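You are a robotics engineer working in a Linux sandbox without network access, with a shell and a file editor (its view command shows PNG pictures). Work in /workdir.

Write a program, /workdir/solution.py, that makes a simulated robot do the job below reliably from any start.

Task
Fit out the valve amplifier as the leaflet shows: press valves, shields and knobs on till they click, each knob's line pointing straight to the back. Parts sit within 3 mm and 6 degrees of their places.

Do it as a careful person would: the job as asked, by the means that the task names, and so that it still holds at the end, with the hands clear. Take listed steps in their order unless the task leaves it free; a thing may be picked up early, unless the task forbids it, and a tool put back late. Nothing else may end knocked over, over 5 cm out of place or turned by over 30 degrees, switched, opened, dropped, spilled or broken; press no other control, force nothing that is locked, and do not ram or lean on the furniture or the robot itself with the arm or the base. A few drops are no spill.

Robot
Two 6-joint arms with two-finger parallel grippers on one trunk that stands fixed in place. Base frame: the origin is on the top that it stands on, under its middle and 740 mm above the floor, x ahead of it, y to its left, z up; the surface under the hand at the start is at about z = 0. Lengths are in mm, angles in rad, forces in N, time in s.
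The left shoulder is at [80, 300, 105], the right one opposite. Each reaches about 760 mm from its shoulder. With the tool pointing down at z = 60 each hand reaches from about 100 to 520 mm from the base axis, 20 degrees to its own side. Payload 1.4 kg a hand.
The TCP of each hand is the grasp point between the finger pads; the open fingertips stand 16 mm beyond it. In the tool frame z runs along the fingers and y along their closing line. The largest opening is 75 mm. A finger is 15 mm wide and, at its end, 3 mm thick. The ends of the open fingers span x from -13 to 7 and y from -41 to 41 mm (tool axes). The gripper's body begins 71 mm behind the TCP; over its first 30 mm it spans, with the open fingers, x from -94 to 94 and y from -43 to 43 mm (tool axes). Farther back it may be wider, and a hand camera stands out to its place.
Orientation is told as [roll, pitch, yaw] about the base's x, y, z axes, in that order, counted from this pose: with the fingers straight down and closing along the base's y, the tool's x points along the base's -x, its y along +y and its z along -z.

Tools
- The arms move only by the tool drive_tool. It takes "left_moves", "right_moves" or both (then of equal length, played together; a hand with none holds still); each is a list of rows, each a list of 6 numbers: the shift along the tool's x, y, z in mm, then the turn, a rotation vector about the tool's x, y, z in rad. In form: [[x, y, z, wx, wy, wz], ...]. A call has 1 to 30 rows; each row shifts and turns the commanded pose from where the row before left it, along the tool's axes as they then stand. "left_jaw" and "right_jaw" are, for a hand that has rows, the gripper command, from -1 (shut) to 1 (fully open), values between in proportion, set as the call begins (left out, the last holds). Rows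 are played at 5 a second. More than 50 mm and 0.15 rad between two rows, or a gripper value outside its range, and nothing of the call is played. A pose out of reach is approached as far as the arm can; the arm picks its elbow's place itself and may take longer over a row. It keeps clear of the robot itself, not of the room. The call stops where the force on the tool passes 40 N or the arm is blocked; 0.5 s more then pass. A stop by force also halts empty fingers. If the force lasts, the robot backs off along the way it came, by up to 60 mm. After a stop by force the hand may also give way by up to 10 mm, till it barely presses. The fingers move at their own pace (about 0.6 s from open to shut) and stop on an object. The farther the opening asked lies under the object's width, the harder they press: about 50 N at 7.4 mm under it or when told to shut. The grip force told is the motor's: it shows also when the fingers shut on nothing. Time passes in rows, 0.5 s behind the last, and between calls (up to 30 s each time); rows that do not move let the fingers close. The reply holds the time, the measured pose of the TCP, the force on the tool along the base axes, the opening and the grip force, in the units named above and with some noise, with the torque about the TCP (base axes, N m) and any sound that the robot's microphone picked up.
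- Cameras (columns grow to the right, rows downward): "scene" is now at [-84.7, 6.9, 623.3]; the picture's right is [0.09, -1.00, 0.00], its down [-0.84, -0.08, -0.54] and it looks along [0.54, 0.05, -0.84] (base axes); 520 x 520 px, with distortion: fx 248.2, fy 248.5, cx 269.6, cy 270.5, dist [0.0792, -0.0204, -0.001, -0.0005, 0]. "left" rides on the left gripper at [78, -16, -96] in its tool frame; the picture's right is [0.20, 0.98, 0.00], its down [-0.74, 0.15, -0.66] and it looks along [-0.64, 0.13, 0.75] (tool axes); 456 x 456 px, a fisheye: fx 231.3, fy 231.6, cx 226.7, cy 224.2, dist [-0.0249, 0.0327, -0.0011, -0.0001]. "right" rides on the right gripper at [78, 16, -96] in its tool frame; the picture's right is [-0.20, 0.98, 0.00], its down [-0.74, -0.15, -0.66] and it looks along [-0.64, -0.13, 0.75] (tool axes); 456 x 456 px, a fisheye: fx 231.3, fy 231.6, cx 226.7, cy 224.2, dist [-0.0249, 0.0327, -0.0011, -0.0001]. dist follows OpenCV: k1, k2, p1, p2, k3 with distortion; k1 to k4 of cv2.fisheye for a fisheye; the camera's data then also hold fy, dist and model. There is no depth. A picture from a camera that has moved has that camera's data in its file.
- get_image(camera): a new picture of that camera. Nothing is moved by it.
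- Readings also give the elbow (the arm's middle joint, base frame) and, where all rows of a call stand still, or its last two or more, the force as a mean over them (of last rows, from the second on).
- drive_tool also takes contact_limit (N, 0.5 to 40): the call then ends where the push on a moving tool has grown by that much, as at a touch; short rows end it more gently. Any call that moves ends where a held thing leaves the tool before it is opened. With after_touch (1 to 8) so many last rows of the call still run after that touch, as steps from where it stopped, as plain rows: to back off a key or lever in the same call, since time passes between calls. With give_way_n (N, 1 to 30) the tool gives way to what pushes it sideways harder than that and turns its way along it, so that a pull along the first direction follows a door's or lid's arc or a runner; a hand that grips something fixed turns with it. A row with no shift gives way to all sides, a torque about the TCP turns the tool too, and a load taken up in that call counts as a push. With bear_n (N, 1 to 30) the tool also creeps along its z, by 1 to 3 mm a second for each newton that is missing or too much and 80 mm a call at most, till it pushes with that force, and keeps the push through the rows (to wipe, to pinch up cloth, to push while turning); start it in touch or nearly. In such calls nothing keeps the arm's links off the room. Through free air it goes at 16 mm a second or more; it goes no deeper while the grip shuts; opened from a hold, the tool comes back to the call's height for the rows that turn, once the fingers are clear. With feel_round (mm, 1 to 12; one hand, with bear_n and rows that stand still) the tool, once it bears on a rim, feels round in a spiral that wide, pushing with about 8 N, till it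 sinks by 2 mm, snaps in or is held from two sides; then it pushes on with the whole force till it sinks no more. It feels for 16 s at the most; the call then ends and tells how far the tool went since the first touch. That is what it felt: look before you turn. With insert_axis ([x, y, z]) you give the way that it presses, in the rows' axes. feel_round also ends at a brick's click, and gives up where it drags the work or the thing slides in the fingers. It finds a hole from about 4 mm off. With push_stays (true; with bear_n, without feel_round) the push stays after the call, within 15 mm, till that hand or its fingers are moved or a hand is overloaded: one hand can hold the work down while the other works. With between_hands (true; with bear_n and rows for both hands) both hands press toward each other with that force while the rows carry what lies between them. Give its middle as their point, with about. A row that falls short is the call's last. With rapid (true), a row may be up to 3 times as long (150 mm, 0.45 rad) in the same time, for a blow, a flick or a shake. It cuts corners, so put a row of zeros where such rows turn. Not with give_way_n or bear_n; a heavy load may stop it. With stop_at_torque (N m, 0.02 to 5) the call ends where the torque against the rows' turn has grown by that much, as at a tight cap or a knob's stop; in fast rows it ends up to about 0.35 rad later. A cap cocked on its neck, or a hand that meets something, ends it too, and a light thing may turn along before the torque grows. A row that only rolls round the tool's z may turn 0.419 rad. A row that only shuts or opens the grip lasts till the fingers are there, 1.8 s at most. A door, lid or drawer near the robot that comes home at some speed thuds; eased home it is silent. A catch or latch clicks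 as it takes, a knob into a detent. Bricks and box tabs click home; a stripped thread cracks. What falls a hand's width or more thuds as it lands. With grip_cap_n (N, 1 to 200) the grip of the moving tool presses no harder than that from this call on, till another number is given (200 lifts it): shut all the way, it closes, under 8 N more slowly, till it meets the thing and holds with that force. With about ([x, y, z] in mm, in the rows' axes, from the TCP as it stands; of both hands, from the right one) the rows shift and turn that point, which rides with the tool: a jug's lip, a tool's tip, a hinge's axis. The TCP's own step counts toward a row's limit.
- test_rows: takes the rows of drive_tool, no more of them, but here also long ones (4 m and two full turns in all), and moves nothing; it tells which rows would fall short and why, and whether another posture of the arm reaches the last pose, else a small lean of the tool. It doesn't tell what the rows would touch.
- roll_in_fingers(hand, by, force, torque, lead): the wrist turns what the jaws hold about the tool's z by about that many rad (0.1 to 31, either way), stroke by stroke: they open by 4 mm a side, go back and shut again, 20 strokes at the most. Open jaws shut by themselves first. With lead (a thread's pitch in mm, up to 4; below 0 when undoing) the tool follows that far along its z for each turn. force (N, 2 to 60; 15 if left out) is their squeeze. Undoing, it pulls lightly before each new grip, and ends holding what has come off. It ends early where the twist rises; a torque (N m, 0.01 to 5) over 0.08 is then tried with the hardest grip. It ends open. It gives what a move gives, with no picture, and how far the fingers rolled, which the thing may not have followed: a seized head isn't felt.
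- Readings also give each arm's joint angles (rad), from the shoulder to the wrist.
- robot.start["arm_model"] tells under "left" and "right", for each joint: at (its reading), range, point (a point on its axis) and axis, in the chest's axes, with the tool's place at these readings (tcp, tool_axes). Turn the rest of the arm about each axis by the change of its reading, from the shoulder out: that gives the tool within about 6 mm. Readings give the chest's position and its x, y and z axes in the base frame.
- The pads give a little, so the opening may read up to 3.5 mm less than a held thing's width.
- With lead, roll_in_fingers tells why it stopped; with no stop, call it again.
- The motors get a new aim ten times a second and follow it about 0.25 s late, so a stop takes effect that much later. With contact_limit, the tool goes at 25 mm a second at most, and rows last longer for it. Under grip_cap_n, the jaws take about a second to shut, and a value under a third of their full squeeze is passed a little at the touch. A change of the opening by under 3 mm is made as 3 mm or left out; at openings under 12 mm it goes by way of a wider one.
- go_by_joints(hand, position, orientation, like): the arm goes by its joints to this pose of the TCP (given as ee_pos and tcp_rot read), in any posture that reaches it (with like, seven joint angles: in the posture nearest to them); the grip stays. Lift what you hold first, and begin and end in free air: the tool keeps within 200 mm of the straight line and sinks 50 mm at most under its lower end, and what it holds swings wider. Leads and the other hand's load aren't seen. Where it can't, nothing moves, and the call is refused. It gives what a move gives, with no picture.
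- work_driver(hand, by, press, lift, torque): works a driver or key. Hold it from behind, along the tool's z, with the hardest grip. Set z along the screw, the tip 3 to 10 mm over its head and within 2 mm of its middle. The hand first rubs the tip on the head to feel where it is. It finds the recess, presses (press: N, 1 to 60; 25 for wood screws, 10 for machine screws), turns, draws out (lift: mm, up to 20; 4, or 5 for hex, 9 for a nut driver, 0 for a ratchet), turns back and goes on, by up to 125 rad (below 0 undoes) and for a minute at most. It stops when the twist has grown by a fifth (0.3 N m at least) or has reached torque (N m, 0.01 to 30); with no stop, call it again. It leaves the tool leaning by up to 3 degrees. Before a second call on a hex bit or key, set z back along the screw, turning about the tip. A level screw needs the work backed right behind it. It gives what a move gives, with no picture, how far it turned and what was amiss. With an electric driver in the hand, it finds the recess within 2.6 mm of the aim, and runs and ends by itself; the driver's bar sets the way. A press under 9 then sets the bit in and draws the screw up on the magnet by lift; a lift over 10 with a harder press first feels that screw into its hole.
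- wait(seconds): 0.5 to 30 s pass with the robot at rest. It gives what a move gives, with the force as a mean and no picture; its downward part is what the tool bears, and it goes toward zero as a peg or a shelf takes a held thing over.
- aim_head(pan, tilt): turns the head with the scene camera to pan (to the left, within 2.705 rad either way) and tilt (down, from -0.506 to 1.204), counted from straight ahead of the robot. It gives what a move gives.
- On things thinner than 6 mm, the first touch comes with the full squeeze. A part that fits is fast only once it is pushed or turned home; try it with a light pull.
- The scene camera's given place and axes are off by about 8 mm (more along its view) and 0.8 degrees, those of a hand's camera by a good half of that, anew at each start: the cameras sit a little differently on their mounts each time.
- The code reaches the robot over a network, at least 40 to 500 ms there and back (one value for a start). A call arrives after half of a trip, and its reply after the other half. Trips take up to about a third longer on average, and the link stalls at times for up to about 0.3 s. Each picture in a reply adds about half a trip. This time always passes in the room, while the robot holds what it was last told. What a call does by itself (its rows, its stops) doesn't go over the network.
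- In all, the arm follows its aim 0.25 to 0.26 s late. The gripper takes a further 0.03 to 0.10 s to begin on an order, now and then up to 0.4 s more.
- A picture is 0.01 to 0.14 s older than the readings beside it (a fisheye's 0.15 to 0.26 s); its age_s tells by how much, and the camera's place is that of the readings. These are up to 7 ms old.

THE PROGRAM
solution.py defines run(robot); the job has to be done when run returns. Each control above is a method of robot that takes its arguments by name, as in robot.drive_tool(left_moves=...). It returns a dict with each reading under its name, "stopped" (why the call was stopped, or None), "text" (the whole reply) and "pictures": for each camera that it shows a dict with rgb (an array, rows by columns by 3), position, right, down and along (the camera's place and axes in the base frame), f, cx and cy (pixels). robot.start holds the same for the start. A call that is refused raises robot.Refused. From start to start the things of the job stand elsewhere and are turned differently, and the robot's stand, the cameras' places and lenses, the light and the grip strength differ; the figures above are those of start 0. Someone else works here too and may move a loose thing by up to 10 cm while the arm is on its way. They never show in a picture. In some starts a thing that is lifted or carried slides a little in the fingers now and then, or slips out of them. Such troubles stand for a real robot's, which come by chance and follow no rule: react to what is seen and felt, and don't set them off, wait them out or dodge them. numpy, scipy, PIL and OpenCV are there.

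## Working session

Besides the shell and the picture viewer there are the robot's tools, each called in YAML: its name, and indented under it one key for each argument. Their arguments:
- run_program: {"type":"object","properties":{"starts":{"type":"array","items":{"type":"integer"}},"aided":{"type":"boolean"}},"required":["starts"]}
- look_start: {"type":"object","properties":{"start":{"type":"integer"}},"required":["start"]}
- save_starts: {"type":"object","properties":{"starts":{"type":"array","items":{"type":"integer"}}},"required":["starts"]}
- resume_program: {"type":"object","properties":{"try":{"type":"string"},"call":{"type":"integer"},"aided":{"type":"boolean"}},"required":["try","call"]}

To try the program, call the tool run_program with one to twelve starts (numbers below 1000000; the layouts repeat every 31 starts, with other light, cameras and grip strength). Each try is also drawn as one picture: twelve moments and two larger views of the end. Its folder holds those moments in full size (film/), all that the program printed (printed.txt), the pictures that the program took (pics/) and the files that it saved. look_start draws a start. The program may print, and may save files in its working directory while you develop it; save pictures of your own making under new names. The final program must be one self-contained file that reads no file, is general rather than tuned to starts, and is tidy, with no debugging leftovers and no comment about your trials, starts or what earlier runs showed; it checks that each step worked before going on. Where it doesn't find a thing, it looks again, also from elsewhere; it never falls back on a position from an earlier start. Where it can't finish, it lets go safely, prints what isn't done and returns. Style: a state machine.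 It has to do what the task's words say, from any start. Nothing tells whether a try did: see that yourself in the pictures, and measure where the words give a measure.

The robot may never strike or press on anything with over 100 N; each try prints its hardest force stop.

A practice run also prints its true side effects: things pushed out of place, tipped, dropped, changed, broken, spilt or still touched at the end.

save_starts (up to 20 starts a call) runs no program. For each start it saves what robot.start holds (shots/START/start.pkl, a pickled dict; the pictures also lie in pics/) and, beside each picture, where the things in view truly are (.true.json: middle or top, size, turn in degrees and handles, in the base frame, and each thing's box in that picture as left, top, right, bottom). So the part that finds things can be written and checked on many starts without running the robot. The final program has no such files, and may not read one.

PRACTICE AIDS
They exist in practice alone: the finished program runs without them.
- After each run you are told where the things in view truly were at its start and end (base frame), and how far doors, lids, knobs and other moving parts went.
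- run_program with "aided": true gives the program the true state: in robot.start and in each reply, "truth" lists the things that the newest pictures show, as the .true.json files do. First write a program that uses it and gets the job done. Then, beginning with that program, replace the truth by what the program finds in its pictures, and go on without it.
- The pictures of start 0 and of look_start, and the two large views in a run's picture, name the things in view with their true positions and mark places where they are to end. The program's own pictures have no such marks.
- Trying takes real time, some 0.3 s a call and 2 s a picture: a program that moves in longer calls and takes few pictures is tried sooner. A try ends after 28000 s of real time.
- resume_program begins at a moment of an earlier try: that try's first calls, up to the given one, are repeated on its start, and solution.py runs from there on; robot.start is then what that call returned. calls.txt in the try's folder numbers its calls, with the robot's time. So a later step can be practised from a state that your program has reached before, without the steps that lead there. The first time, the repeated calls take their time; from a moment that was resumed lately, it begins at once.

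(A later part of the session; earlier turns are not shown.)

run_program:
  starts: [265,266,267,268,269,270,271,272,273,274,275,276]

```text
start 265: the program ran to its end; ended at 2174 s after 1096 calls; force stops 0; side effects: none; picture: runs/039_start265/film.png
truly, at the start (base frame, mm): small preamp valve middle [163.0, 331.0, 10.0], turned 14.0 degrees; small preamp valve middle [156.0, 221.0, 10.0], turned 48.0 degrees; small preamp valve middle [251.0, 186.0, 39.0], turned -92.0 degrees; valve shield middle [312.0, -263.0, 23.0], turned 13.0 degrees; valve shield middle [327.0, -345.0, 40.0], turned -90.0 degrees; valve shield middle [246.0, -268.0, 23.0], turned -44.0 degrees; power valve middle [323.0, 245.0, 53.0], turned -92.0 degrees; power valve middle [321.0, 183.0, 53.0], turned -92.0 degrees; rectifier valve middle [325.0, 307.0, 55.0], turned -92.0 degrees; control knob middle [262.0, -322.0, 18.0], turned 166.0 degrees; control knob middle [255.0, -368.0, 18.0], turned -90.0 degrees; control knob middle [255.0, -414.0, 18.0], turned -90.0 degrees; valve board middle [281.0, 247.0, 11.0], turned -92.0 degrees; knob board middle [285.0, -345.0, 5.0], turned -90.0 degrees; red patch plug middle [444.0, -465.0, 7.0], turned -90.0 degrees; red patch lead middle [329.0, -485.0, 3.0]
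truly, at the end (base frame, mm): valve shield middle [285.0, -50.0, 87.0], turned -145.0 degrees; valve shield middle [285.0, 5.0, 87.0], turned -101.0 degrees; valve shield middle [285.0, -105.0, 87.0], turned -121.0 degrees; power valve middle [341.0, -105.0, 98.0], turned 136.0 degrees; power valve middle [341.0, -50.0, 98.0], turned 174.0 degrees; rectifier valve middle [341.0, 5.0, 100.0], turned 173.0 degrees; control knob middle [225.0, -15.0, 66.0], turned -90.0 degrees; control knob middle [225.0, -155.0, 66.0], turned -89.0 degrees; control knob middle [225.0, -85.0, 66.0], turned -90.0 degrees; control knob middle [225.0, 55.0, 66.0], turned -90.0 degrees; red patch lead middle [329.0, -485.0, 3.0]; blue patch lead middle [329.0, -555.0, 3.0]; knob board middle [285.0, -345.0, 5.0], turned -90.0 degrees; red patch plug middle [444.0, -505.0, 7.0], turned -90.0 degrees; red patch plug middle [444.0, -465.0, 7.0], turned -90.0 degrees; blue patch plug middle [444.0, -535.0, 7.0], turned -90.0 degrees
A shield is not where it was.
All valves, shields and knobs are fitted.

start 266: the program ran to its end; ended at 2667 s after 1322 calls; force stops 0; side effects: none; picture: runs/039_start266/film.png
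truly, at the start (base frame, mm): small preamp valve middle [257.0, 307.0, 39.0], turned -90.0 degrees; small preamp valve middle [257.0, 245.0, 39.0], turned -90.0 degrees; small preamp valve middle [257.0, 183.0, 39.0], turned -90.0 degrees; valve shield middle [391.0, -239.0, 14.0], turned -100.0 degrees; valve shield middle [327.0, -345.0, 40.0], turned -90.0 degrees; valve shield middle [336.0, -385.0, 23.0], turned 126.0 degrees; power valve middle [327.0, 245.0, 53.0], turned -90.0 degrees; power valve middle [327.0, 183.0, 53.0], turned -90.0 degrees; rectifier valve middle [327.0, 307.0, 55.0], turned -90.0 degrees; control knob middle [192.0, -402.0, 9.0], turned -64.0 degrees; control knob middle [319.0, -290.0, 18.0], turned -58.0 degrees; control knob middle [255.0, -368.0, 18.0], turned -90.0 degrees; control knob middle [255.0, -414.0, 18.0], turned -90.0 degrees; valve board middle [285.0, 245.0, 11.0], turned -90.0 degrees; knob board middle [285.0, -345.0, 5.0], turned -90.0 degrees; red patch plug middle [444.0, -465.0, 7.0], turned -90.0 degrees
truly, at the end (base frame, mm): small preamp valve middle [285.0, -105.0, 84.0], turned -153.0 degrees; small preamp valve middle [285.0, -50.0, 84.0], turned -86.0 degrees; small preamp valve middle [285.0, 6.0, 85.0], turned 109.0 degrees; valve shield middle [285.0, -105.0, 87.0], turned 135.0 degrees; valve shield middle [285.0, 5.0, 87.0], turned -102.0 degrees; valve shield middle [285.0, -50.0, 87.0], turned 154.0 degrees; power valve middle [341.0, -105.0, 98.0], turned 144.0 degrees; power valve middle [341.0, -50.0, 98.0], turned -165.0 degrees; rectifier valve middle [341.0, 6.0, 100.0], turned 139.0 degrees; control knob middle [225.0, -15.0, 66.0], turned -90.0 degrees; control knob middle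 [225.0, -155.0, 66.0], turned -90.0 degrees; control knob middle [225.0, -85.0, 66.0], turned -92.0 degrees; control knob middle [225.0, 55.0, 66.0], turned -89.0 degrees; red patch lead middle [329.0, -485.0, 3.0]; blue patch lead middle [329.0, -555.0, 3.0]; knob board middle [285.0, -345.0, 5.0], turned -90.0 degrees
A knob's line does not point to the back.
A knob's line does not point to the back.
All valves, shields and knobs are fitted.

start 267: the program ran to its end; ended at 2328 s after 1146 calls; force stops 0; side effects: none; picture: runs/039_start267/film.png
truly, at the start (base frame, mm): small preamp valve middle [257.0, 307.0, 39.0], turned -90.0 degrees; small preamp valve middle [257.0, 245.0, 39.0], turned -90.0 degrees; small preamp valve middle [257.0, 183.0, 39.0], turned -90.0 degrees; valve shield middle [227.0, -455.0, 14.0], turned -87.0 degrees; valve shield middle [327.0, -345.0, 40.0], turned -90.0 degrees; valve shield middle [358.0, -431.0, 23.0], turned 21.0 degrees; power valve middle [327.0, 245.0, 53.0], turned -90.0 degrees; power valve middle [327.0, 183.0, 53.0], turned -90.0 degrees; rectifier valve middle [327.0, 307.0, 55.0], turned -90.0 degrees; control knob middle [255.0, -276.0, 18.0], turned -90.0 degrees; control knob middle [255.0, -322.0, 18.0], turned -90.0 degrees; control knob middle [271.0, -395.0, 18.0], turned 23.0 degrees; valve board middle [285.0, 245.0, 11.0], turned -90.0 degrees; knob board middle [285.0, -345.0, 5.0], turned -90.0 degrees; red patch plug middle [444.0, -465.0, 7.0], turned -90.0 degrees; red patch lead middle [329.0, -485.0, 3.0]
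truly, at the end (base frame, mm): valve shield middle [285.0, -50.0, 87.0], turned 164.0 degrees; valve shield middle [285.0, 5.0, 87.0], turned -98.0 degrees; valve shield middle [285.0, -105.0, 87.0], turned 152.0 degrees; power valve middle [341.0, -50.0, 98.0], turned 174.0 degrees; power valve middle [341.0, -105.0, 98.0], turned -34.0 degrees; rectifier valve middle [341.0, 5.0, 100.0], turned 142.0 degrees; control knob middle [225.0, -15.0, 66.0], turned -89.0 degrees; control knob middle [225.0, -85.0, 66.0], turned -89.0 degrees; control knob middle [225.0, -155.0, 66.0], turned -90.0 degrees; control knob middle [225.0, 55.0, 66.0], turned -91.0 degrees; red patch lead middle [329.0, -485.0, 3.0]; blue patch lead middle [329.0, -555.0, 3.0]; knob board middle [285.0, -345.0, 5.0], turned -90.0 degrees; red patch plug middle [444.0, -505.0, 7.0], turned -90.0 degrees; blue patch plug middle [444.0, -535.0, 7.0], turned -90.0 degrees; red patch plug middle [444.0, -465.0, 7.0], turned -90.0 degrees
A knob's line does not point to the back.
All valves, shields and knobs are fitted.

start 268: the program ran to its end; ended at 2359 s after 1074 calls; force stops 0; side effects: none; picture: runs/039_start268/film.png
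truly, at the start (base frame, mm): small preamp valve middle [222.0, 398.0, 19.0], turned 4.0 degrees; small preamp valve middle [256.0, 345.0, 39.0], turned -94.0 degrees; small preamp valve middle [252.0, 284.0, 39.0], turned -94.0 degrees; valve shield middle [313.0, -169.0, 23.0], turned 154.0 degrees; valve shield middle [327.0, -245.0, 40.0], turned -90.0 degrees; valve shield middle [334.0, -290.0, 23.0], turned 147.0 degrees; power valve middle [326.0, 341.0, 53.0], turned -94.0 degrees; power valve middle [322.0, 279.0, 53.0], turned -94.0 degrees; rectifier valve middle [330.0, 403.0, 55.0], turned -94.0 degrees; control knob middle [255.0, -176.0, 18.0], turned -90.0 degrees; control knob middle [178.0, -312.0, 9.0], turned 168.0 degrees; control knob middle [276.0, -233.0, 18.0], turned -63.0 degrees; control knob middle [268.0, -317.0, 18.0], turned -23.0 degrees; red patch plug middle [444.0, -365.0, 7.0], turned -90.0 degrees; valve board middle [284.0, 344.0, 11.0], turned -94.0 degrees; red patch plug middle [444.0, -405.0, 7.0], turned -90.0 degrees
truly, at the end (base frame, mm): valve shield middle [285.0, -5.0, 87.0], turned 139.0 degrees; valve shield middle [285.0, 105.0, 87.0], turned -140.0 degrees; valve shield middle [285.0, 50.0, 87.0], turned -158.0 degrees; power valve middle [341.0, 50.0, 98.0], turned 170.0 degrees; power valve middle [341.0, -5.0, 98.0], turned 116.0 degrees; rectifier valve middle [341.0, 105.0, 100.0], turned 121.0 degrees; control knob middle [225.0, 155.0, 66.0], turned -90.0 degrees; control knob middle [225.0, -55.0, 66.0], turned -90.0 degrees; control knob middle [225.0, 85.0, 66.0], turned -91.0 degrees; control knob middle [225.0, 15.0, 66.0], turned -91.0 degrees; blue patch lead middle [329.0, -455.0, 3.0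]; valve board middle [284.0, 343.0, 11.0], turned -94.0 degrees; red patch lead middle [329.0, -385.0, 3.0]; blue patch plug middle [444.0, -475.0, 7.0], turned -90.0 degrees; blue patch plug middle [444.0, -435.0, 7.0], turned -90.0 degrees; red patch plug middle [444.0, -405.0, 7.0], turned -90.0 degrees
All valves, shields and knobs are fitted.

start 269: the program ran to its end; ended at 1925 s after 1044 calls; force stops 0; side effects: none; picture: runs/039_start269/film.png
truly, at the start (base frame, mm): small preamp valve middle [257.0, 407.0, 39.0], turned -90.0 degrees; small preamp valve middle [257.0, 345.0, 39.0], turned -90.0 degrees; small preamp valve middle [257.0, 283.0, 39.0], turned -90.0 degrees; valve shield middle [345.0, -165.0, 23.0], turned 77.0 degrees; valve shield middle [360.0, -230.0, 23.0], turned 45.0 degrees; valve shield middle [348.0, -308.0, 23.0], turned -29.0 degrees; power valve middle [327.0, 345.0, 53.0], turned -90.0 degrees; power valve middle [327.0, 283.0, 53.0], turned -90.0 degrees; rectifier valve middle [327.0, 407.0, 55.0], turned -90.0 degrees; control knob middle [255.0, -176.0, 18.0], turned -90.0 degrees; control knob middle [307.0, -254.0, 18.0], turned 18.0 degrees; control knob middle [178.0, -286.0, 9.0], turned -24.0 degrees; control knob middle [237.0, -323.0, 18.0], turned 64.0 degrees; red patch plug middle [444.0, -365.0, 7.0], turned -90.0 degrees; valve board middle [285.0, 345.0, 11.0], turned -90.0 degrees; red patch plug middle [444.0, -405.0, 7.0], turned -90.0 degrees
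truly, at the end (base frame, mm): valve shield middle [285.0, 105.0, 87.0], turned -174.0 degrees; valve shield middle [285.0, 50.0, 87.0], turned -45.0 degrees; valve shield middle [285.0, -5.0, 87.0], turned 132.0 degrees; power valve middle [341.0, -5.0, 98.0], turned 149.0 degrees; power valve middle [341.0, 50.0, 98.0], turned 168.0 degrees; rectifier valve middle [341.0, 105.0, 100.0], turned 125.0 degrees; control knob middle [225.0, 155.0, 66.0], turned -90.0 degrees; control knob middle [225.0, 15.0, 66.0], turned -90.0 degrees; control knob middle [225.0, 85.0, 66.0], turned -90.0 degrees; control knob middle [225.0, -55.0, 66.0], turned -90.0 degrees; blue patch lead middle [329.0, -455.0, 3.0]; red patch lead middle [329.0, -385.0, 3.0]; valve board middle [285.0, 345.0, 11.0], turned -90.0 degrees; blue patch plug middle [444.0, -475.0, 7.0], turned -90.0 degrees; blue patch plug middle [444.0, -435.0, 7.0], turned -90.0 degrees; red patch plug middle [444.0, -405.0, 7.0], turned -90.0 degrees
All valves, shields and knobs are fitted.

start 270: the program ran to its end; ended at 2159 s after 1019 calls; force stops 0; side effects: none; picture: runs/039_start270/film.png
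truly, at the start (base frame, mm): small preamp valve middle [261.0, 403.0, 39.0], turned -93.0 degrees; small preamp valve middle [258.0, 341.0, 39.0], turned -93.0 degrees; small preamp valve middle [255.0, 279.0, 39.0], turned -93.0 degrees; valve shield middle [327.0, -183.0, 40.0], turned -90.0 degrees; valve shield middle [327.0, -245.0, 40.0], turned -90.0 degrees; valve shield middle [327.0, -307.0, 40.0], turned -90.0 degrees; power valve middle [328.0, 338.0, 53.0], turned -93.0 degrees; power valve middle [325.0, 276.0, 53.0], turned -93.0 degrees; rectifier valve middle [331.0, 400.0, 55.0], turned -93.0 degrees; control knob middle [255.0, -176.0, 18.0], turned -90.0 degrees; control knob middle [255.0, -222.0, 18.0], turned -90.0 degrees; control knob middle [195.0, -273.0, 14.0], turned -31.0 degrees; control knob middle [255.0, -314.0, 18.0], turned -90.0 degrees; red patch plug middle [444.0, -365.0, 7.0], turned -90.0 degrees; valve board middle [286.0, 340.0, 11.0], turned -93.0 degrees; red patch plug middle [444.0, -405.0, 7.0], turned -90.0 degrees
truly, at the end (base frame, mm): valve shield middle [285.0, -5.0, 87.0], turned -77.0 degrees; valve shield middle [285.0, 50.0, 87.0], turned -84.0 degrees; valve shield middle [285.0, 105.0, 87.0], turned -72.0 degrees; power valve middle [341.0, -5.0, 98.0], turned 138.0 degrees; power valve middle [341.0, 50.0, 98.0], turned 172.0 degrees; rectifier valve middle [341.0, 105.0, 100.0], turned 113.0 degrees; control knob middle [225.0, 85.0, 66.0], turned -89.0 degrees; control knob middle [225.0, 155.0, 66.0], turned -90.0 degrees; control knob middle [225.0, -55.0, 66.0], turned -90.0 degrees; control knob middle [225.0, 15.0, 66.0], turned -89.0 degrees; blue patch lead middle [329.0, -455.0,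 3.0]; valve board middle [286.0, 340.0, 11.0], turned -93.0 degrees; red patch lead middle [329.0, -385.0, 3.0]; blue patch plug middle [444.0, -475.0, 7.0], turned -90.0 degrees; blue patch plug middle [444.0, -435.0, 7.0], turned -90.0 degrees; red patch plug middle [444.0, -405.0, 7.0], turned -90.0 degrees
All valves, shields and knobs are fitted.

start 271: the program ran to its end; ended at 2032 s after 1128 calls; force stops 0; side effects: none; picture: runs/039_start271/film.png
truly, at the start (base frame, mm): small preamp valve middle [257.0, 307.0, 39.0], turned -90.0 degrees; small preamp valve middle [148.0, 200.0, 10.0], turned -137.0 degrees; small preamp valve middle [257.0, 183.0, 39.0], turned -90.0 degrees; valve shield middle [327.0, -301.0, 23.0], turned -67.0 degrees; valve shield middle [203.0, -457.0, 14.0], turned -116.0 degrees; valve shield middle [293.0, -426.0, 23.0], turned 62.0 degrees; power valve middle [327.0, 245.0, 53.0], turned -90.0 degrees; power valve middle [327.0, 183.0, 53.0], turned -90.0 degrees; rectifier valve middle [327.0, 307.0, 55.0], turned -90.0 degrees; control knob middle [255.0, -276.0, 18.0], turned -90.0 degrees; control knob middle [255.0, -322.0, 18.0], turned -90.0 degrees; control knob middle [266.0, -373.0, 18.0], turned 22.0 degrees; control knob middle [211.0, -381.0, 18.0], turned 99.0 degrees; valve board middle [285.0, 245.0, 11.0], turned -90.0 degrees; knob board middle [285.0, -345.0, 5.0], turned -90.0 degrees; red patch plug middle [444.0, -465.0, 7.0], turned -90.0 degrees
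truly, at the end (base frame, mm): valve shield middle [285.0, -50.0, 87.0], turned -116.0 degrees; valve shield middle [285.0, -105.0, 87.0], turned -105.0 degrees; valve shield middle [285.0, 5.0, 87.0], turned -180.0 degrees; power valve middle [341.0, -105.0, 98.0], turned 151.0 degrees; power valve middle [341.0, -50.0, 98.0], turned -163.0 degrees; rectifier valve middle [341.0, 5.0, 100.0], turned 129.0 degrees; control knob middle [225.0, 55.0, 66.0], turned -90.0 degrees; control knob middle [225.0, -15.0, 66.0], turned -90.0 degrees; control knob middle [225.0, -155.0, 66.0], turned -91.0 degrees; control knob middle [225.0, -85.0, 66.0], turned -89.0 degrees; red patch lead middle [329.0, -485.0, 3.0]; blue patch lead middle [329.0, -555.0, 3.0]; knob board middle [285.0, -345.0, 5.0], turned -90.0 degrees; red patch plug middle [444.0, -505.0, 7.0], turned -90.0 degrees; red patch plug middle [444.0, -465.0, 7.0], turned -90.0 degrees; blue patch plug middle [444.0, -535.0, 7.0], turned -90.0 degrees
All valves, shields and knobs are fitted.

start 272: the program ran to its end; ended at 1918 s after 1050 calls; force stops 0; side effects: none; picture: runs/039_start272/film.png
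truly, at the start (base frame, mm): small preamp valve middle [257.0, 345.0, 39.0], turned -90.0 degrees; small preamp valve middle [257.0, 283.0, 39.0], turned -90.0 degrees; valve shield middle [352.0, -165.0, 23.0], turned 130.0 degrees; valve shield middle [349.0, -270.0, 23.0], turned 121.0 degrees; valve shield middle [334.0, -329.0, 23.0], turned 148.0 degrees; power valve middle [327.0, 345.0, 53.0], turned -90.0 degrees; power valve middle [327.0, 283.0, 53.0], turned -90.0 degrees; rectifier valve middle [327.0, 407.0, 55.0], turned -90.0 degrees; control knob middle [255.0, -176.0, 18.0], turned -90.0 degrees; control knob middle [265.0, -253.0, 18.0], turned -37.0 degrees; control knob middle [208.0, -266.0, 18.0], turned 16.0 degrees; control knob middle [267.0, -319.0, 18.0], turned 111.0 degrees; red patch plug middle [444.0, -365.0, 7.0], turned -90.0 degrees; valve board middle [285.0, 345.0, 11.0], turned -90.0 degrees; red patch plug middle [444.0, -405.0, 7.0], turned -90.0 degrees; red patch lead middle [329.0, -385.0, 3.0]
truly, at the end (base frame, mm): small preamp valve middle [285.0, 105.0, 84.0], turned 153.0 degrees; small preamp valve middle [285.0, 50.0, 84.0], turned 98.0 degrees; small preamp valve middle [285.0, -5.0, 84.0], turned -96.0 degrees; valve shield middle [285.0, 50.0, 87.0], turned 178.0 degrees; valve shield middle [285.0, -5.0, 87.0], turned -150.0 degrees; valve shield middle [285.0, 105.0, 87.0], turned -155.0 degrees; power valve middle [341.0, 50.0, 98.0], turned 169.0 degrees; power valve middle [341.0, -5.0, 98.0], turned 98.0 degrees; rectifier valve middle [341.0, 104.0, 100.0], turned 112.0 degrees; control knob middle [225.0, 155.0, 66.0], turned -89.0 degrees; control knob middle [225.0, 15.0, 66.0], turned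 -91.0 degrees; control knob middle [225.0, -55.0, 66.0], turned -90.0 degrees; control knob middle [225.0, 85.0, 66.0], turned -90.0 degrees; blue patch lead middle [329.0, -455.0, 3.0]; valve board middle [285.0, 345.0, 11.0], turned -90.0 degrees; red patch lead middle [329.0, -385.0, 3.0]
All valves, shields and knobs are fitted.

start 273: the program ran to its end; ended at 1999 s after 1021 calls; force stops 0; side effects: none; picture: runs/039_start273/film.png
truly, at the start (base frame, mm): small preamp valve middle [257.0, 345.0, 39.0], turned -90.0 degrees; small preamp valve middle [257.0, 283.0, 39.0], turned -90.0 degrees; valve shield middle [320.0, -256.0, 23.0], turned 65.0 degrees; valve shield middle [176.0, -344.0, 14.0], turned -167.0 degrees; valve shield middle [324.0, -169.0, 23.0], turned -82.0 degrees; power valve middle [327.0, 345.0, 53.0], turned -90.0 degrees; power valve middle [327.0, 283.0, 53.0], turned -90.0 degrees; rectifier valve middle [327.0, 407.0, 55.0], turned -90.0 degrees; control knob middle [255.0, -176.0, 18.0], turned -90.0 degrees; control knob middle [255.0, -222.0, 18.0], turned -90.0 degrees; control knob middle [173.0, -269.0, 9.0], turned 170.0 degrees; control knob middle [285.0, -312.0, 18.0], turned -170.0 degrees; red patch plug middle [444.0, -365.0, 7.0], turned -90.0 degrees; valve board middle [285.0, 345.0, 11.0], turned -90.0 degrees; red patch plug middle [444.0, -405.0, 7.0], turned -90.0 degrees; red patch lead middle [329.0, -385.0, 3.0]
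truly, at the end (base frame, mm): valve shield middle [285.0, 105.0, 87.0], turned -168.0 degrees; valve shield middle [285.0, 50.0, 87.0], turned -99.0 degrees; valve shield middle [285.0, -5.0, 87.0], turned -89.0 degrees; power valve middle [341.0, -5.0, 98.0], turned 140.0 degrees; power valve middle [341.0, 50.0, 98.0], turned 173.0 degrees; rectifier valve middle [341.0, 105.0, 100.0], turned 115.0 degrees; control knob middle [225.0, 155.0, 66.0], turned -90.0 degrees; control knob middle [225.0, 85.0, 66.0], turned -89.0 degrees; control knob middle [225.0, 15.0, 66.0], turned -91.0 degrees; control knob middle [225.0, -55.0, 66.0], turned -90.0 degrees; blue patch lead middle [329.0, -455.0, 3.0]; red patch lead middle [329.0, -385.0, 3.0]; valve board middle [285.0, 345.0, 11.0], turned -90.0 degrees; blue patch plug middle [444.0, -475.0, 7.0], turned -90.0 degrees; blue patch plug middle [444.0, -435.0, 7.0], turned -90.0 degrees; red patch plug middle [444.0, -405.0, 7.0], turned -90.0 degrees
All valves, shields and knobs are fitted.

start 274: the program ran to its end; ended at 2299 s after 1246 calls; force stops 0; side effects: none; picture: runs/039_start274/film.png
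truly, at the start (base frame, mm): small preamp valve middle [130.0, 284.0, 10.0], turned 153.0 degrees; small preamp valve middle [207.0, 195.0, 39.0], turned -90.0 degrees; small preamp valve middle [207.0, 133.0, 39.0], turned -90.0 degrees; valve shield middle [252.0, -306.0, 23.0], turned 5.0 degrees; valve shield middle [431.0, -337.0, 14.0], turned -3.0 degrees; valve shield middle [251.0, -476.0, 23.0], turned 18.0 degrees; power valve middle [277.0, 195.0, 53.0], turned -90.0 degrees; power valve middle [277.0, 133.0, 53.0], turned -90.0 degrees; rectifier valve middle [277.0, 257.0, 55.0], turned -90.0 degrees; control knob middle [205.0, -326.0, 18.0], turned -90.0 degrees; control knob middle [166.0, -472.0, 18.0], turned -161.0 degrees; control knob middle [218.0, -381.0, 18.0], turned -20.0 degrees; control knob middle [118.0, -468.0, 9.0], turned -10.0 degrees; amplifier leaflet middle [542.0, -185.0, 133.0], turned -90.0 degrees; valve board middle [235.0, 195.0, 11.0], turned -90.0 degrees; knob board middle [235.0, -395.0, 5.0], turned -90.0 degrees
truly, at the end (base frame, mm): valve shield middle [235.0, -155.0, 87.0], turned -41.0 degrees; valve shield middle [235.0, -100.0, 87.0], turned 85.0 degrees; valve shield middle [235.0, -45.0, 87.0], turned -94.0 degrees; power valve middle [291.0, -100.0, 98.0], turned -172.0 degrees; power valve middle [291.0, -155.0, 98.0], turned -64.0 degrees; rectifier valve middle [291.0, -45.0, 100.0], turned 112.0 degrees; control knob middle [175.0, -65.0, 66.0], turned -90.0 degrees; control knob middle [175.0, -135.0, 66.0], turned -90.0 degrees; control knob middle [175.0, 5.0, 66.0], turned -91.0 degrees; control knob middle [175.0, -205.0, 66.0], turned -91.0 degrees; red patch lead middle [279.0, -535.0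, 3.0]; knob board middle [235.0, -395.0, 5.0], turned -90.0 degrees; blue patch lead middle [279.0, -605.0, 3.0]; red patch plug middle [394.0, -515.0, 7.0], turned -90.0 degrees; red patch plug middle [394.0, -555.0, 7.0], turned -90.0 degrees; blue patch plug middle [394.0, -585.0, 7.0], turned -90.0 degrees
Setback in pick: the left hand does not get to its place
Setback in make_plan: no grasp reaches the shield
All valves, shields and knobs are fitted.

start 275: the program ran to its end; ended at 1973 s after 1114 calls; force stops 0; side effects: none; picture: runs/039_start275/film.png
truly, at the start (base frame, mm): small preamp valve middle [252.0, 311.0, 39.0], turned -90.0 degrees; small preamp valve middle [252.0, 249.0, 39.0], turned -90.0 degrees; small preamp valve middle [252.0, 187.0, 39.0], turned -90.0 degrees; valve shield middle [345.0, -291.0, 23.0], turned 96.0 degrees; valve shield middle [327.0, -345.0, 40.0], turned -90.0 degrees; valve shield middle [307.0, -428.0, 23.0], turned -168.0 degrees; power valve middle [322.0, 249.0, 53.0], turned -90.0 degrees; power valve middle [322.0, 187.0, 53.0], turned -90.0 degrees; rectifier valve middle [322.0, 311.0, 55.0], turned -90.0 degrees; control knob middle [255.0, -276.0, 18.0], turned -90.0 degrees; control knob middle [255.0, -322.0, 18.0], turned -90.0 degrees; control knob middle [255.0, -368.0, 18.0], turned -90.0 degrees; valve board middle [280.0, 249.0, 11.0], turned -90.0 degrees; knob board middle [285.0, -345.0, 5.0], turned -90.0 degrees; red patch plug middle [444.0, -465.0, 7.0], turned -90.0 degrees; red patch lead middle [329.0, -485.0, 3.0]
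truly, at the end (base frame, mm): valve shield middle [285.0, -105.0, 87.0], turned 173.0 degrees; valve shield middle [285.0, 5.0, 87.0], turned -108.0 degrees; valve shield middle [285.0, -50.0, 87.0], turned -124.0 degrees; power valve middle [341.0, -50.0, 98.0], turned -166.0 degrees; power valve middle [341.0, -105.0, 98.0], turned -49.0 degrees; rectifier valve middle [341.0, 5.0, 100.0], turned 130.0 degrees; control knob middle [225.0, -15.0, 66.0], turned -91.0 degrees; control knob middle [225.0, -85.0, 66.0], turned -90.0 degrees; control knob middle [225.0, -155.0, 66.0], turned -89.0 degrees; control knob middle [225.0, 55.0, 66.0], turned -90.0 degrees; red patch lead middle [329.0, -485.0, 3.0]; blue patch lead middle [329.0, -555.0, 3.0]; knob board middle [281.0, -345.0, 5.0], turned -89.0 degrees; red patch plug middle [444.0, -505.0, 7.0], turned -90.0 degrees; blue patch plug middle [444.0, -535.0, 7.0], turned -90.0 degrees; red patch plug middle [444.0, -465.0, 7.0], turned -90.0 degrees
All valves, shields and knobs are fitted.

start 276: the program ran to its end; ended at 1937 s after 939 calls; force stops 0; side effects: none; picture: runs/039_start276/film.png
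truly, at the start (base frame, mm): small preamp valve middle [250.0, 403.0, 39.0], turned -91.0 degrees; small preamp valve middle [248.0, 341.0, 39.0], turned -91.0 degrees; small preamp valve middle [247.0, 279.0, 39.0], turned -91.0 degrees; valve shield middle [327.0, -183.0, 40.0], turned -90.0 degrees; valve shield middle [350.0, -252.0, 23.0], turned -34.0 degrees; valve shield middle [450.0, -304.0, 14.0], turned -171.0 degrees; power valve middle [318.0, 339.0, 53.0], turned -91.0 degrees; power valve middle [317.0, 277.0, 53.0], turned -91.0 degrees; rectifier valve middle [320.0, 401.0, 55.0], turned -91.0 degrees; control knob middle [255.0, -176.0, 18.0], turned -90.0 degrees; control knob middle [255.0, -222.0, 18.0], turned -90.0 degrees; control knob middle [195.0, -325.0, 14.0], turned -92.0 degrees; control knob middle [255.0, -314.0, 18.0], turned -90.0 degrees; red patch plug middle [444.0, -365.0, 7.0], turned -90.0 degrees; red patch plug middle [444.0, -405.0, 7.0], turned -90.0 degrees; red patch lead middle [329.0, -385.0, 3.0]
truly, at the end (base frame, mm): valve shield middle [285.0, -5.0, 87.0], turned -68.0 degrees; valve shield middle [285.0, 50.0, 87.0], turned 155.0 degrees; valve shield middle [285.0, 105.0, 87.0], turned -156.0 degrees; power valve middle [341.0, -5.0, 98.0], turned 133.0 degrees; power valve middle [341.0, 50.0, 98.0], turned 171.0 degrees; rectifier valve middle [341.0, 105.0, 100.0], turned 103.0 degrees; control knob middle [225.0, 85.0, 66.0], turned -89.0 degrees; control knob middle [225.0, 15.0, 66.0], turned -89.0 degrees; control knob middle [225.0, -55.0, 66.0], turned -90.0 degrees; control knob middle [225.0, 155.0, 66.0], turned -90.0 degrees; blue patch lead middle [329.0, -455.0, 3.0]; valve board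 middle [276.0, 340.0, 11.0], turned -91.0 degrees; red patch lead middle [329.0, -385.0, 3.0]; blue patch plug middle [444.0, -475.0, 7.0], turned -90.0 degrees; blue patch plug middle [444.0, -435.0, 7.0], turned -90.0 degrees; red patch plug middle [444.0, -405.0, 7.0], turned -90.0 degrees
All valves, shields and knobs are fitted.
```

View /workdir/runs/039_start274/film.png

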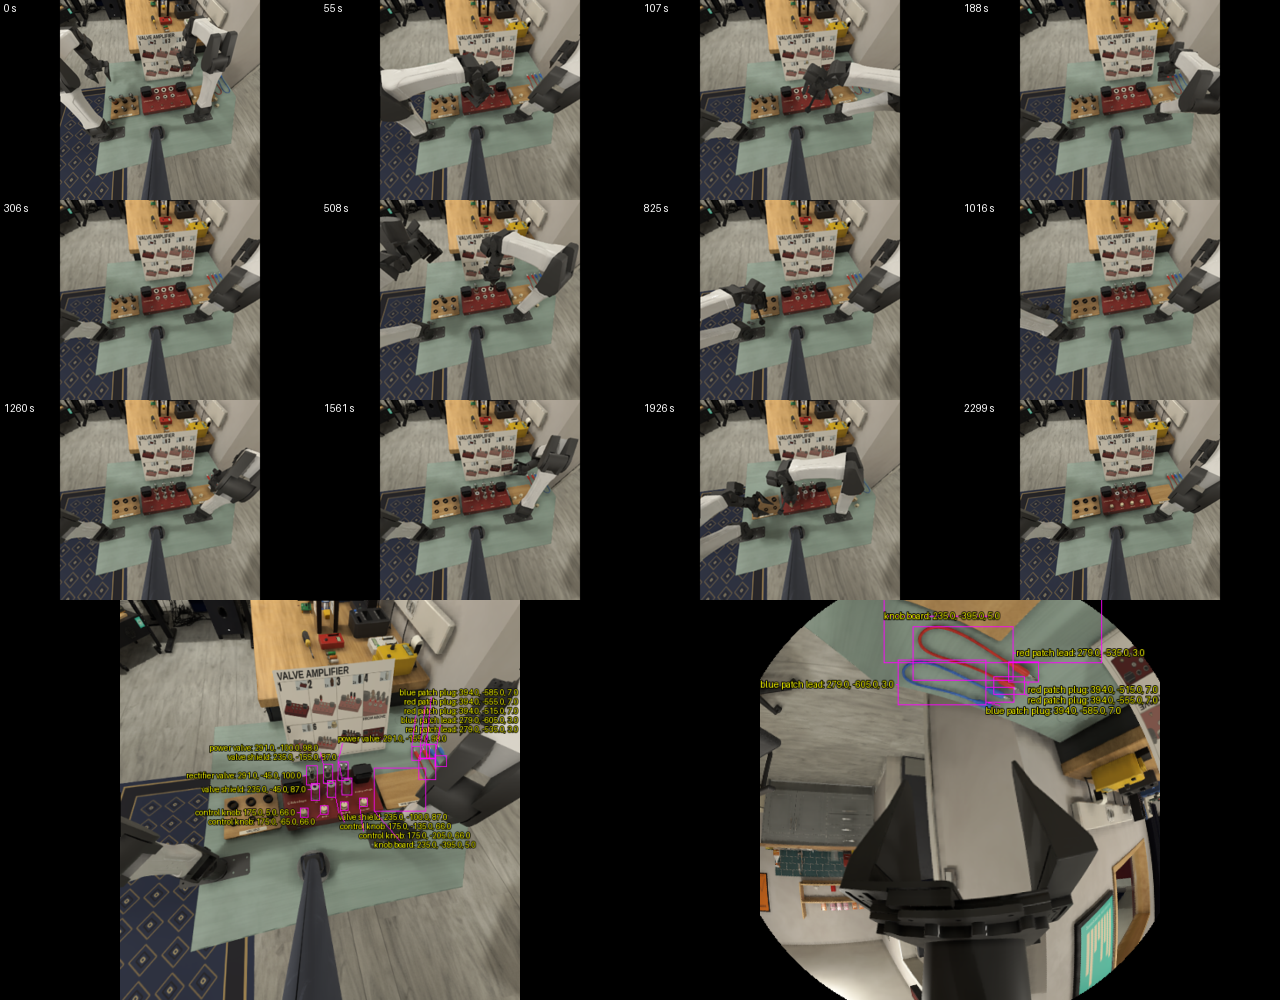

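View /workdir/runs/039_start275/film.png

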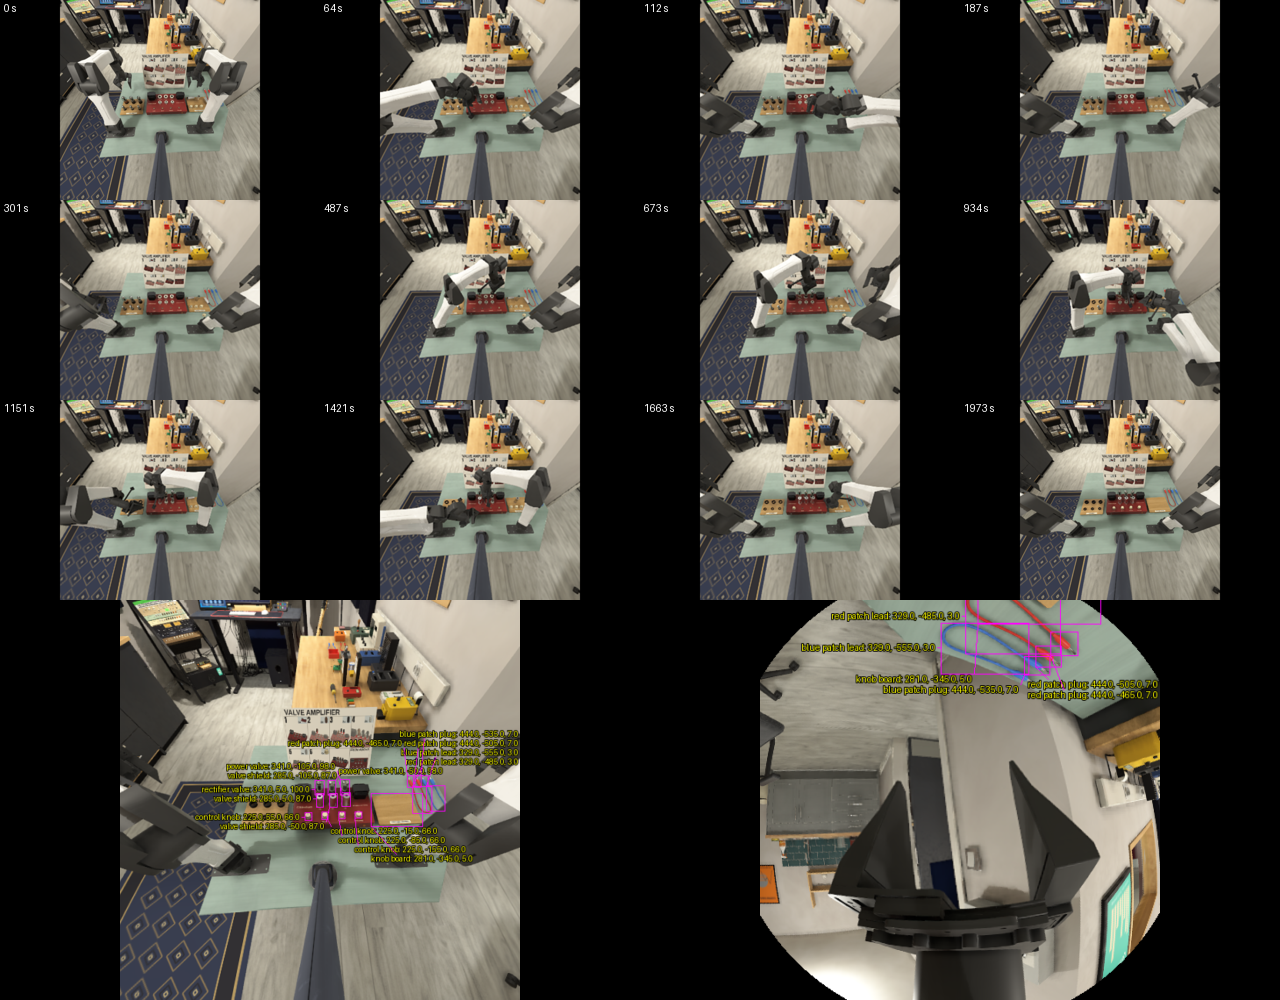

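View /tmp/a.png

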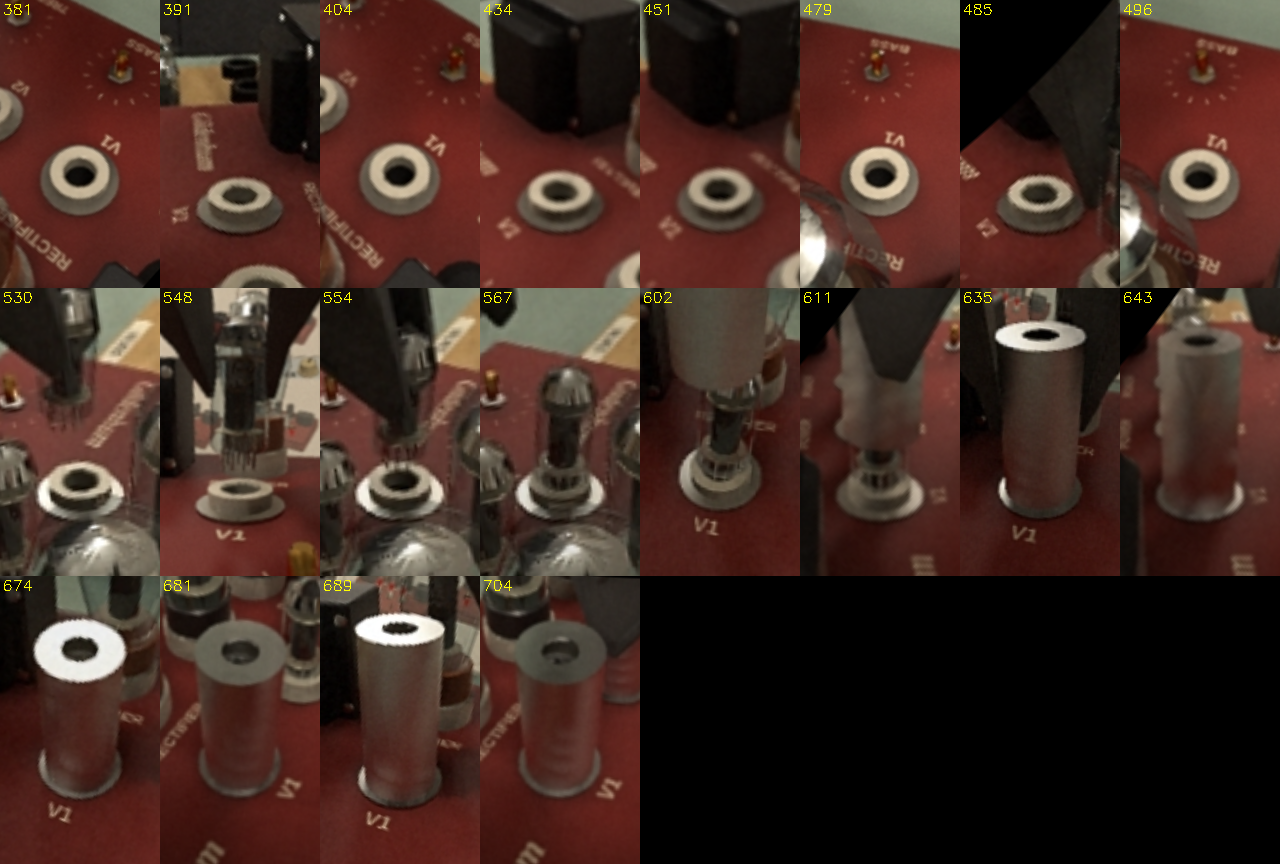

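```bash
cd /workdir && for d in runs/039_*; do echo "$d: $(tr '\n' '|' < $d/printed.txt)"; done; ls runs/039_start275; cmp solution.py runs/039_start275/solution.py && echo same; grep -n "open(\|np.load\|pickle\|imwrite\|truth" solution.py | cut -c1-160
```

```text
runs/039_start265: A shield is not where it was.|All valves, shields and knobs are fitted.|
runs/039_start266: A knob's line does not point to the back.|A knob's line does not point to the back.|All valves, shields and knobs are fitted.|
runs/039_start267: A knob's line does not point to the back.|All valves, shields and knobs are fitted.|
runs/039_start268: All valves, shields and knobs are fitted.|
runs/039_start269: All valves, shields and knobs are fitted.|
runs/039_start270: All valves, shields and knobs are fitted.|
runs/039_start271: All valves, shields and knobs are fitted.|
runs/039_start272: All valves, shields and knobs are fitted.|
runs/039_start273: All valves, shields and knobs are fitted.|
runs/039_start274: Setback in pick: the left hand does not get to its place|Setback in make_plan: no grasp reaches the shield|All valves, shields and knobs are fitted.|
runs/039_start275: All valves, shields and knobs are fitted.|
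runs/039_start276: All valves, shields and knobs are fitted.|
calls.txt
film
film.png
pics
printed.txt
solution.py
same
```

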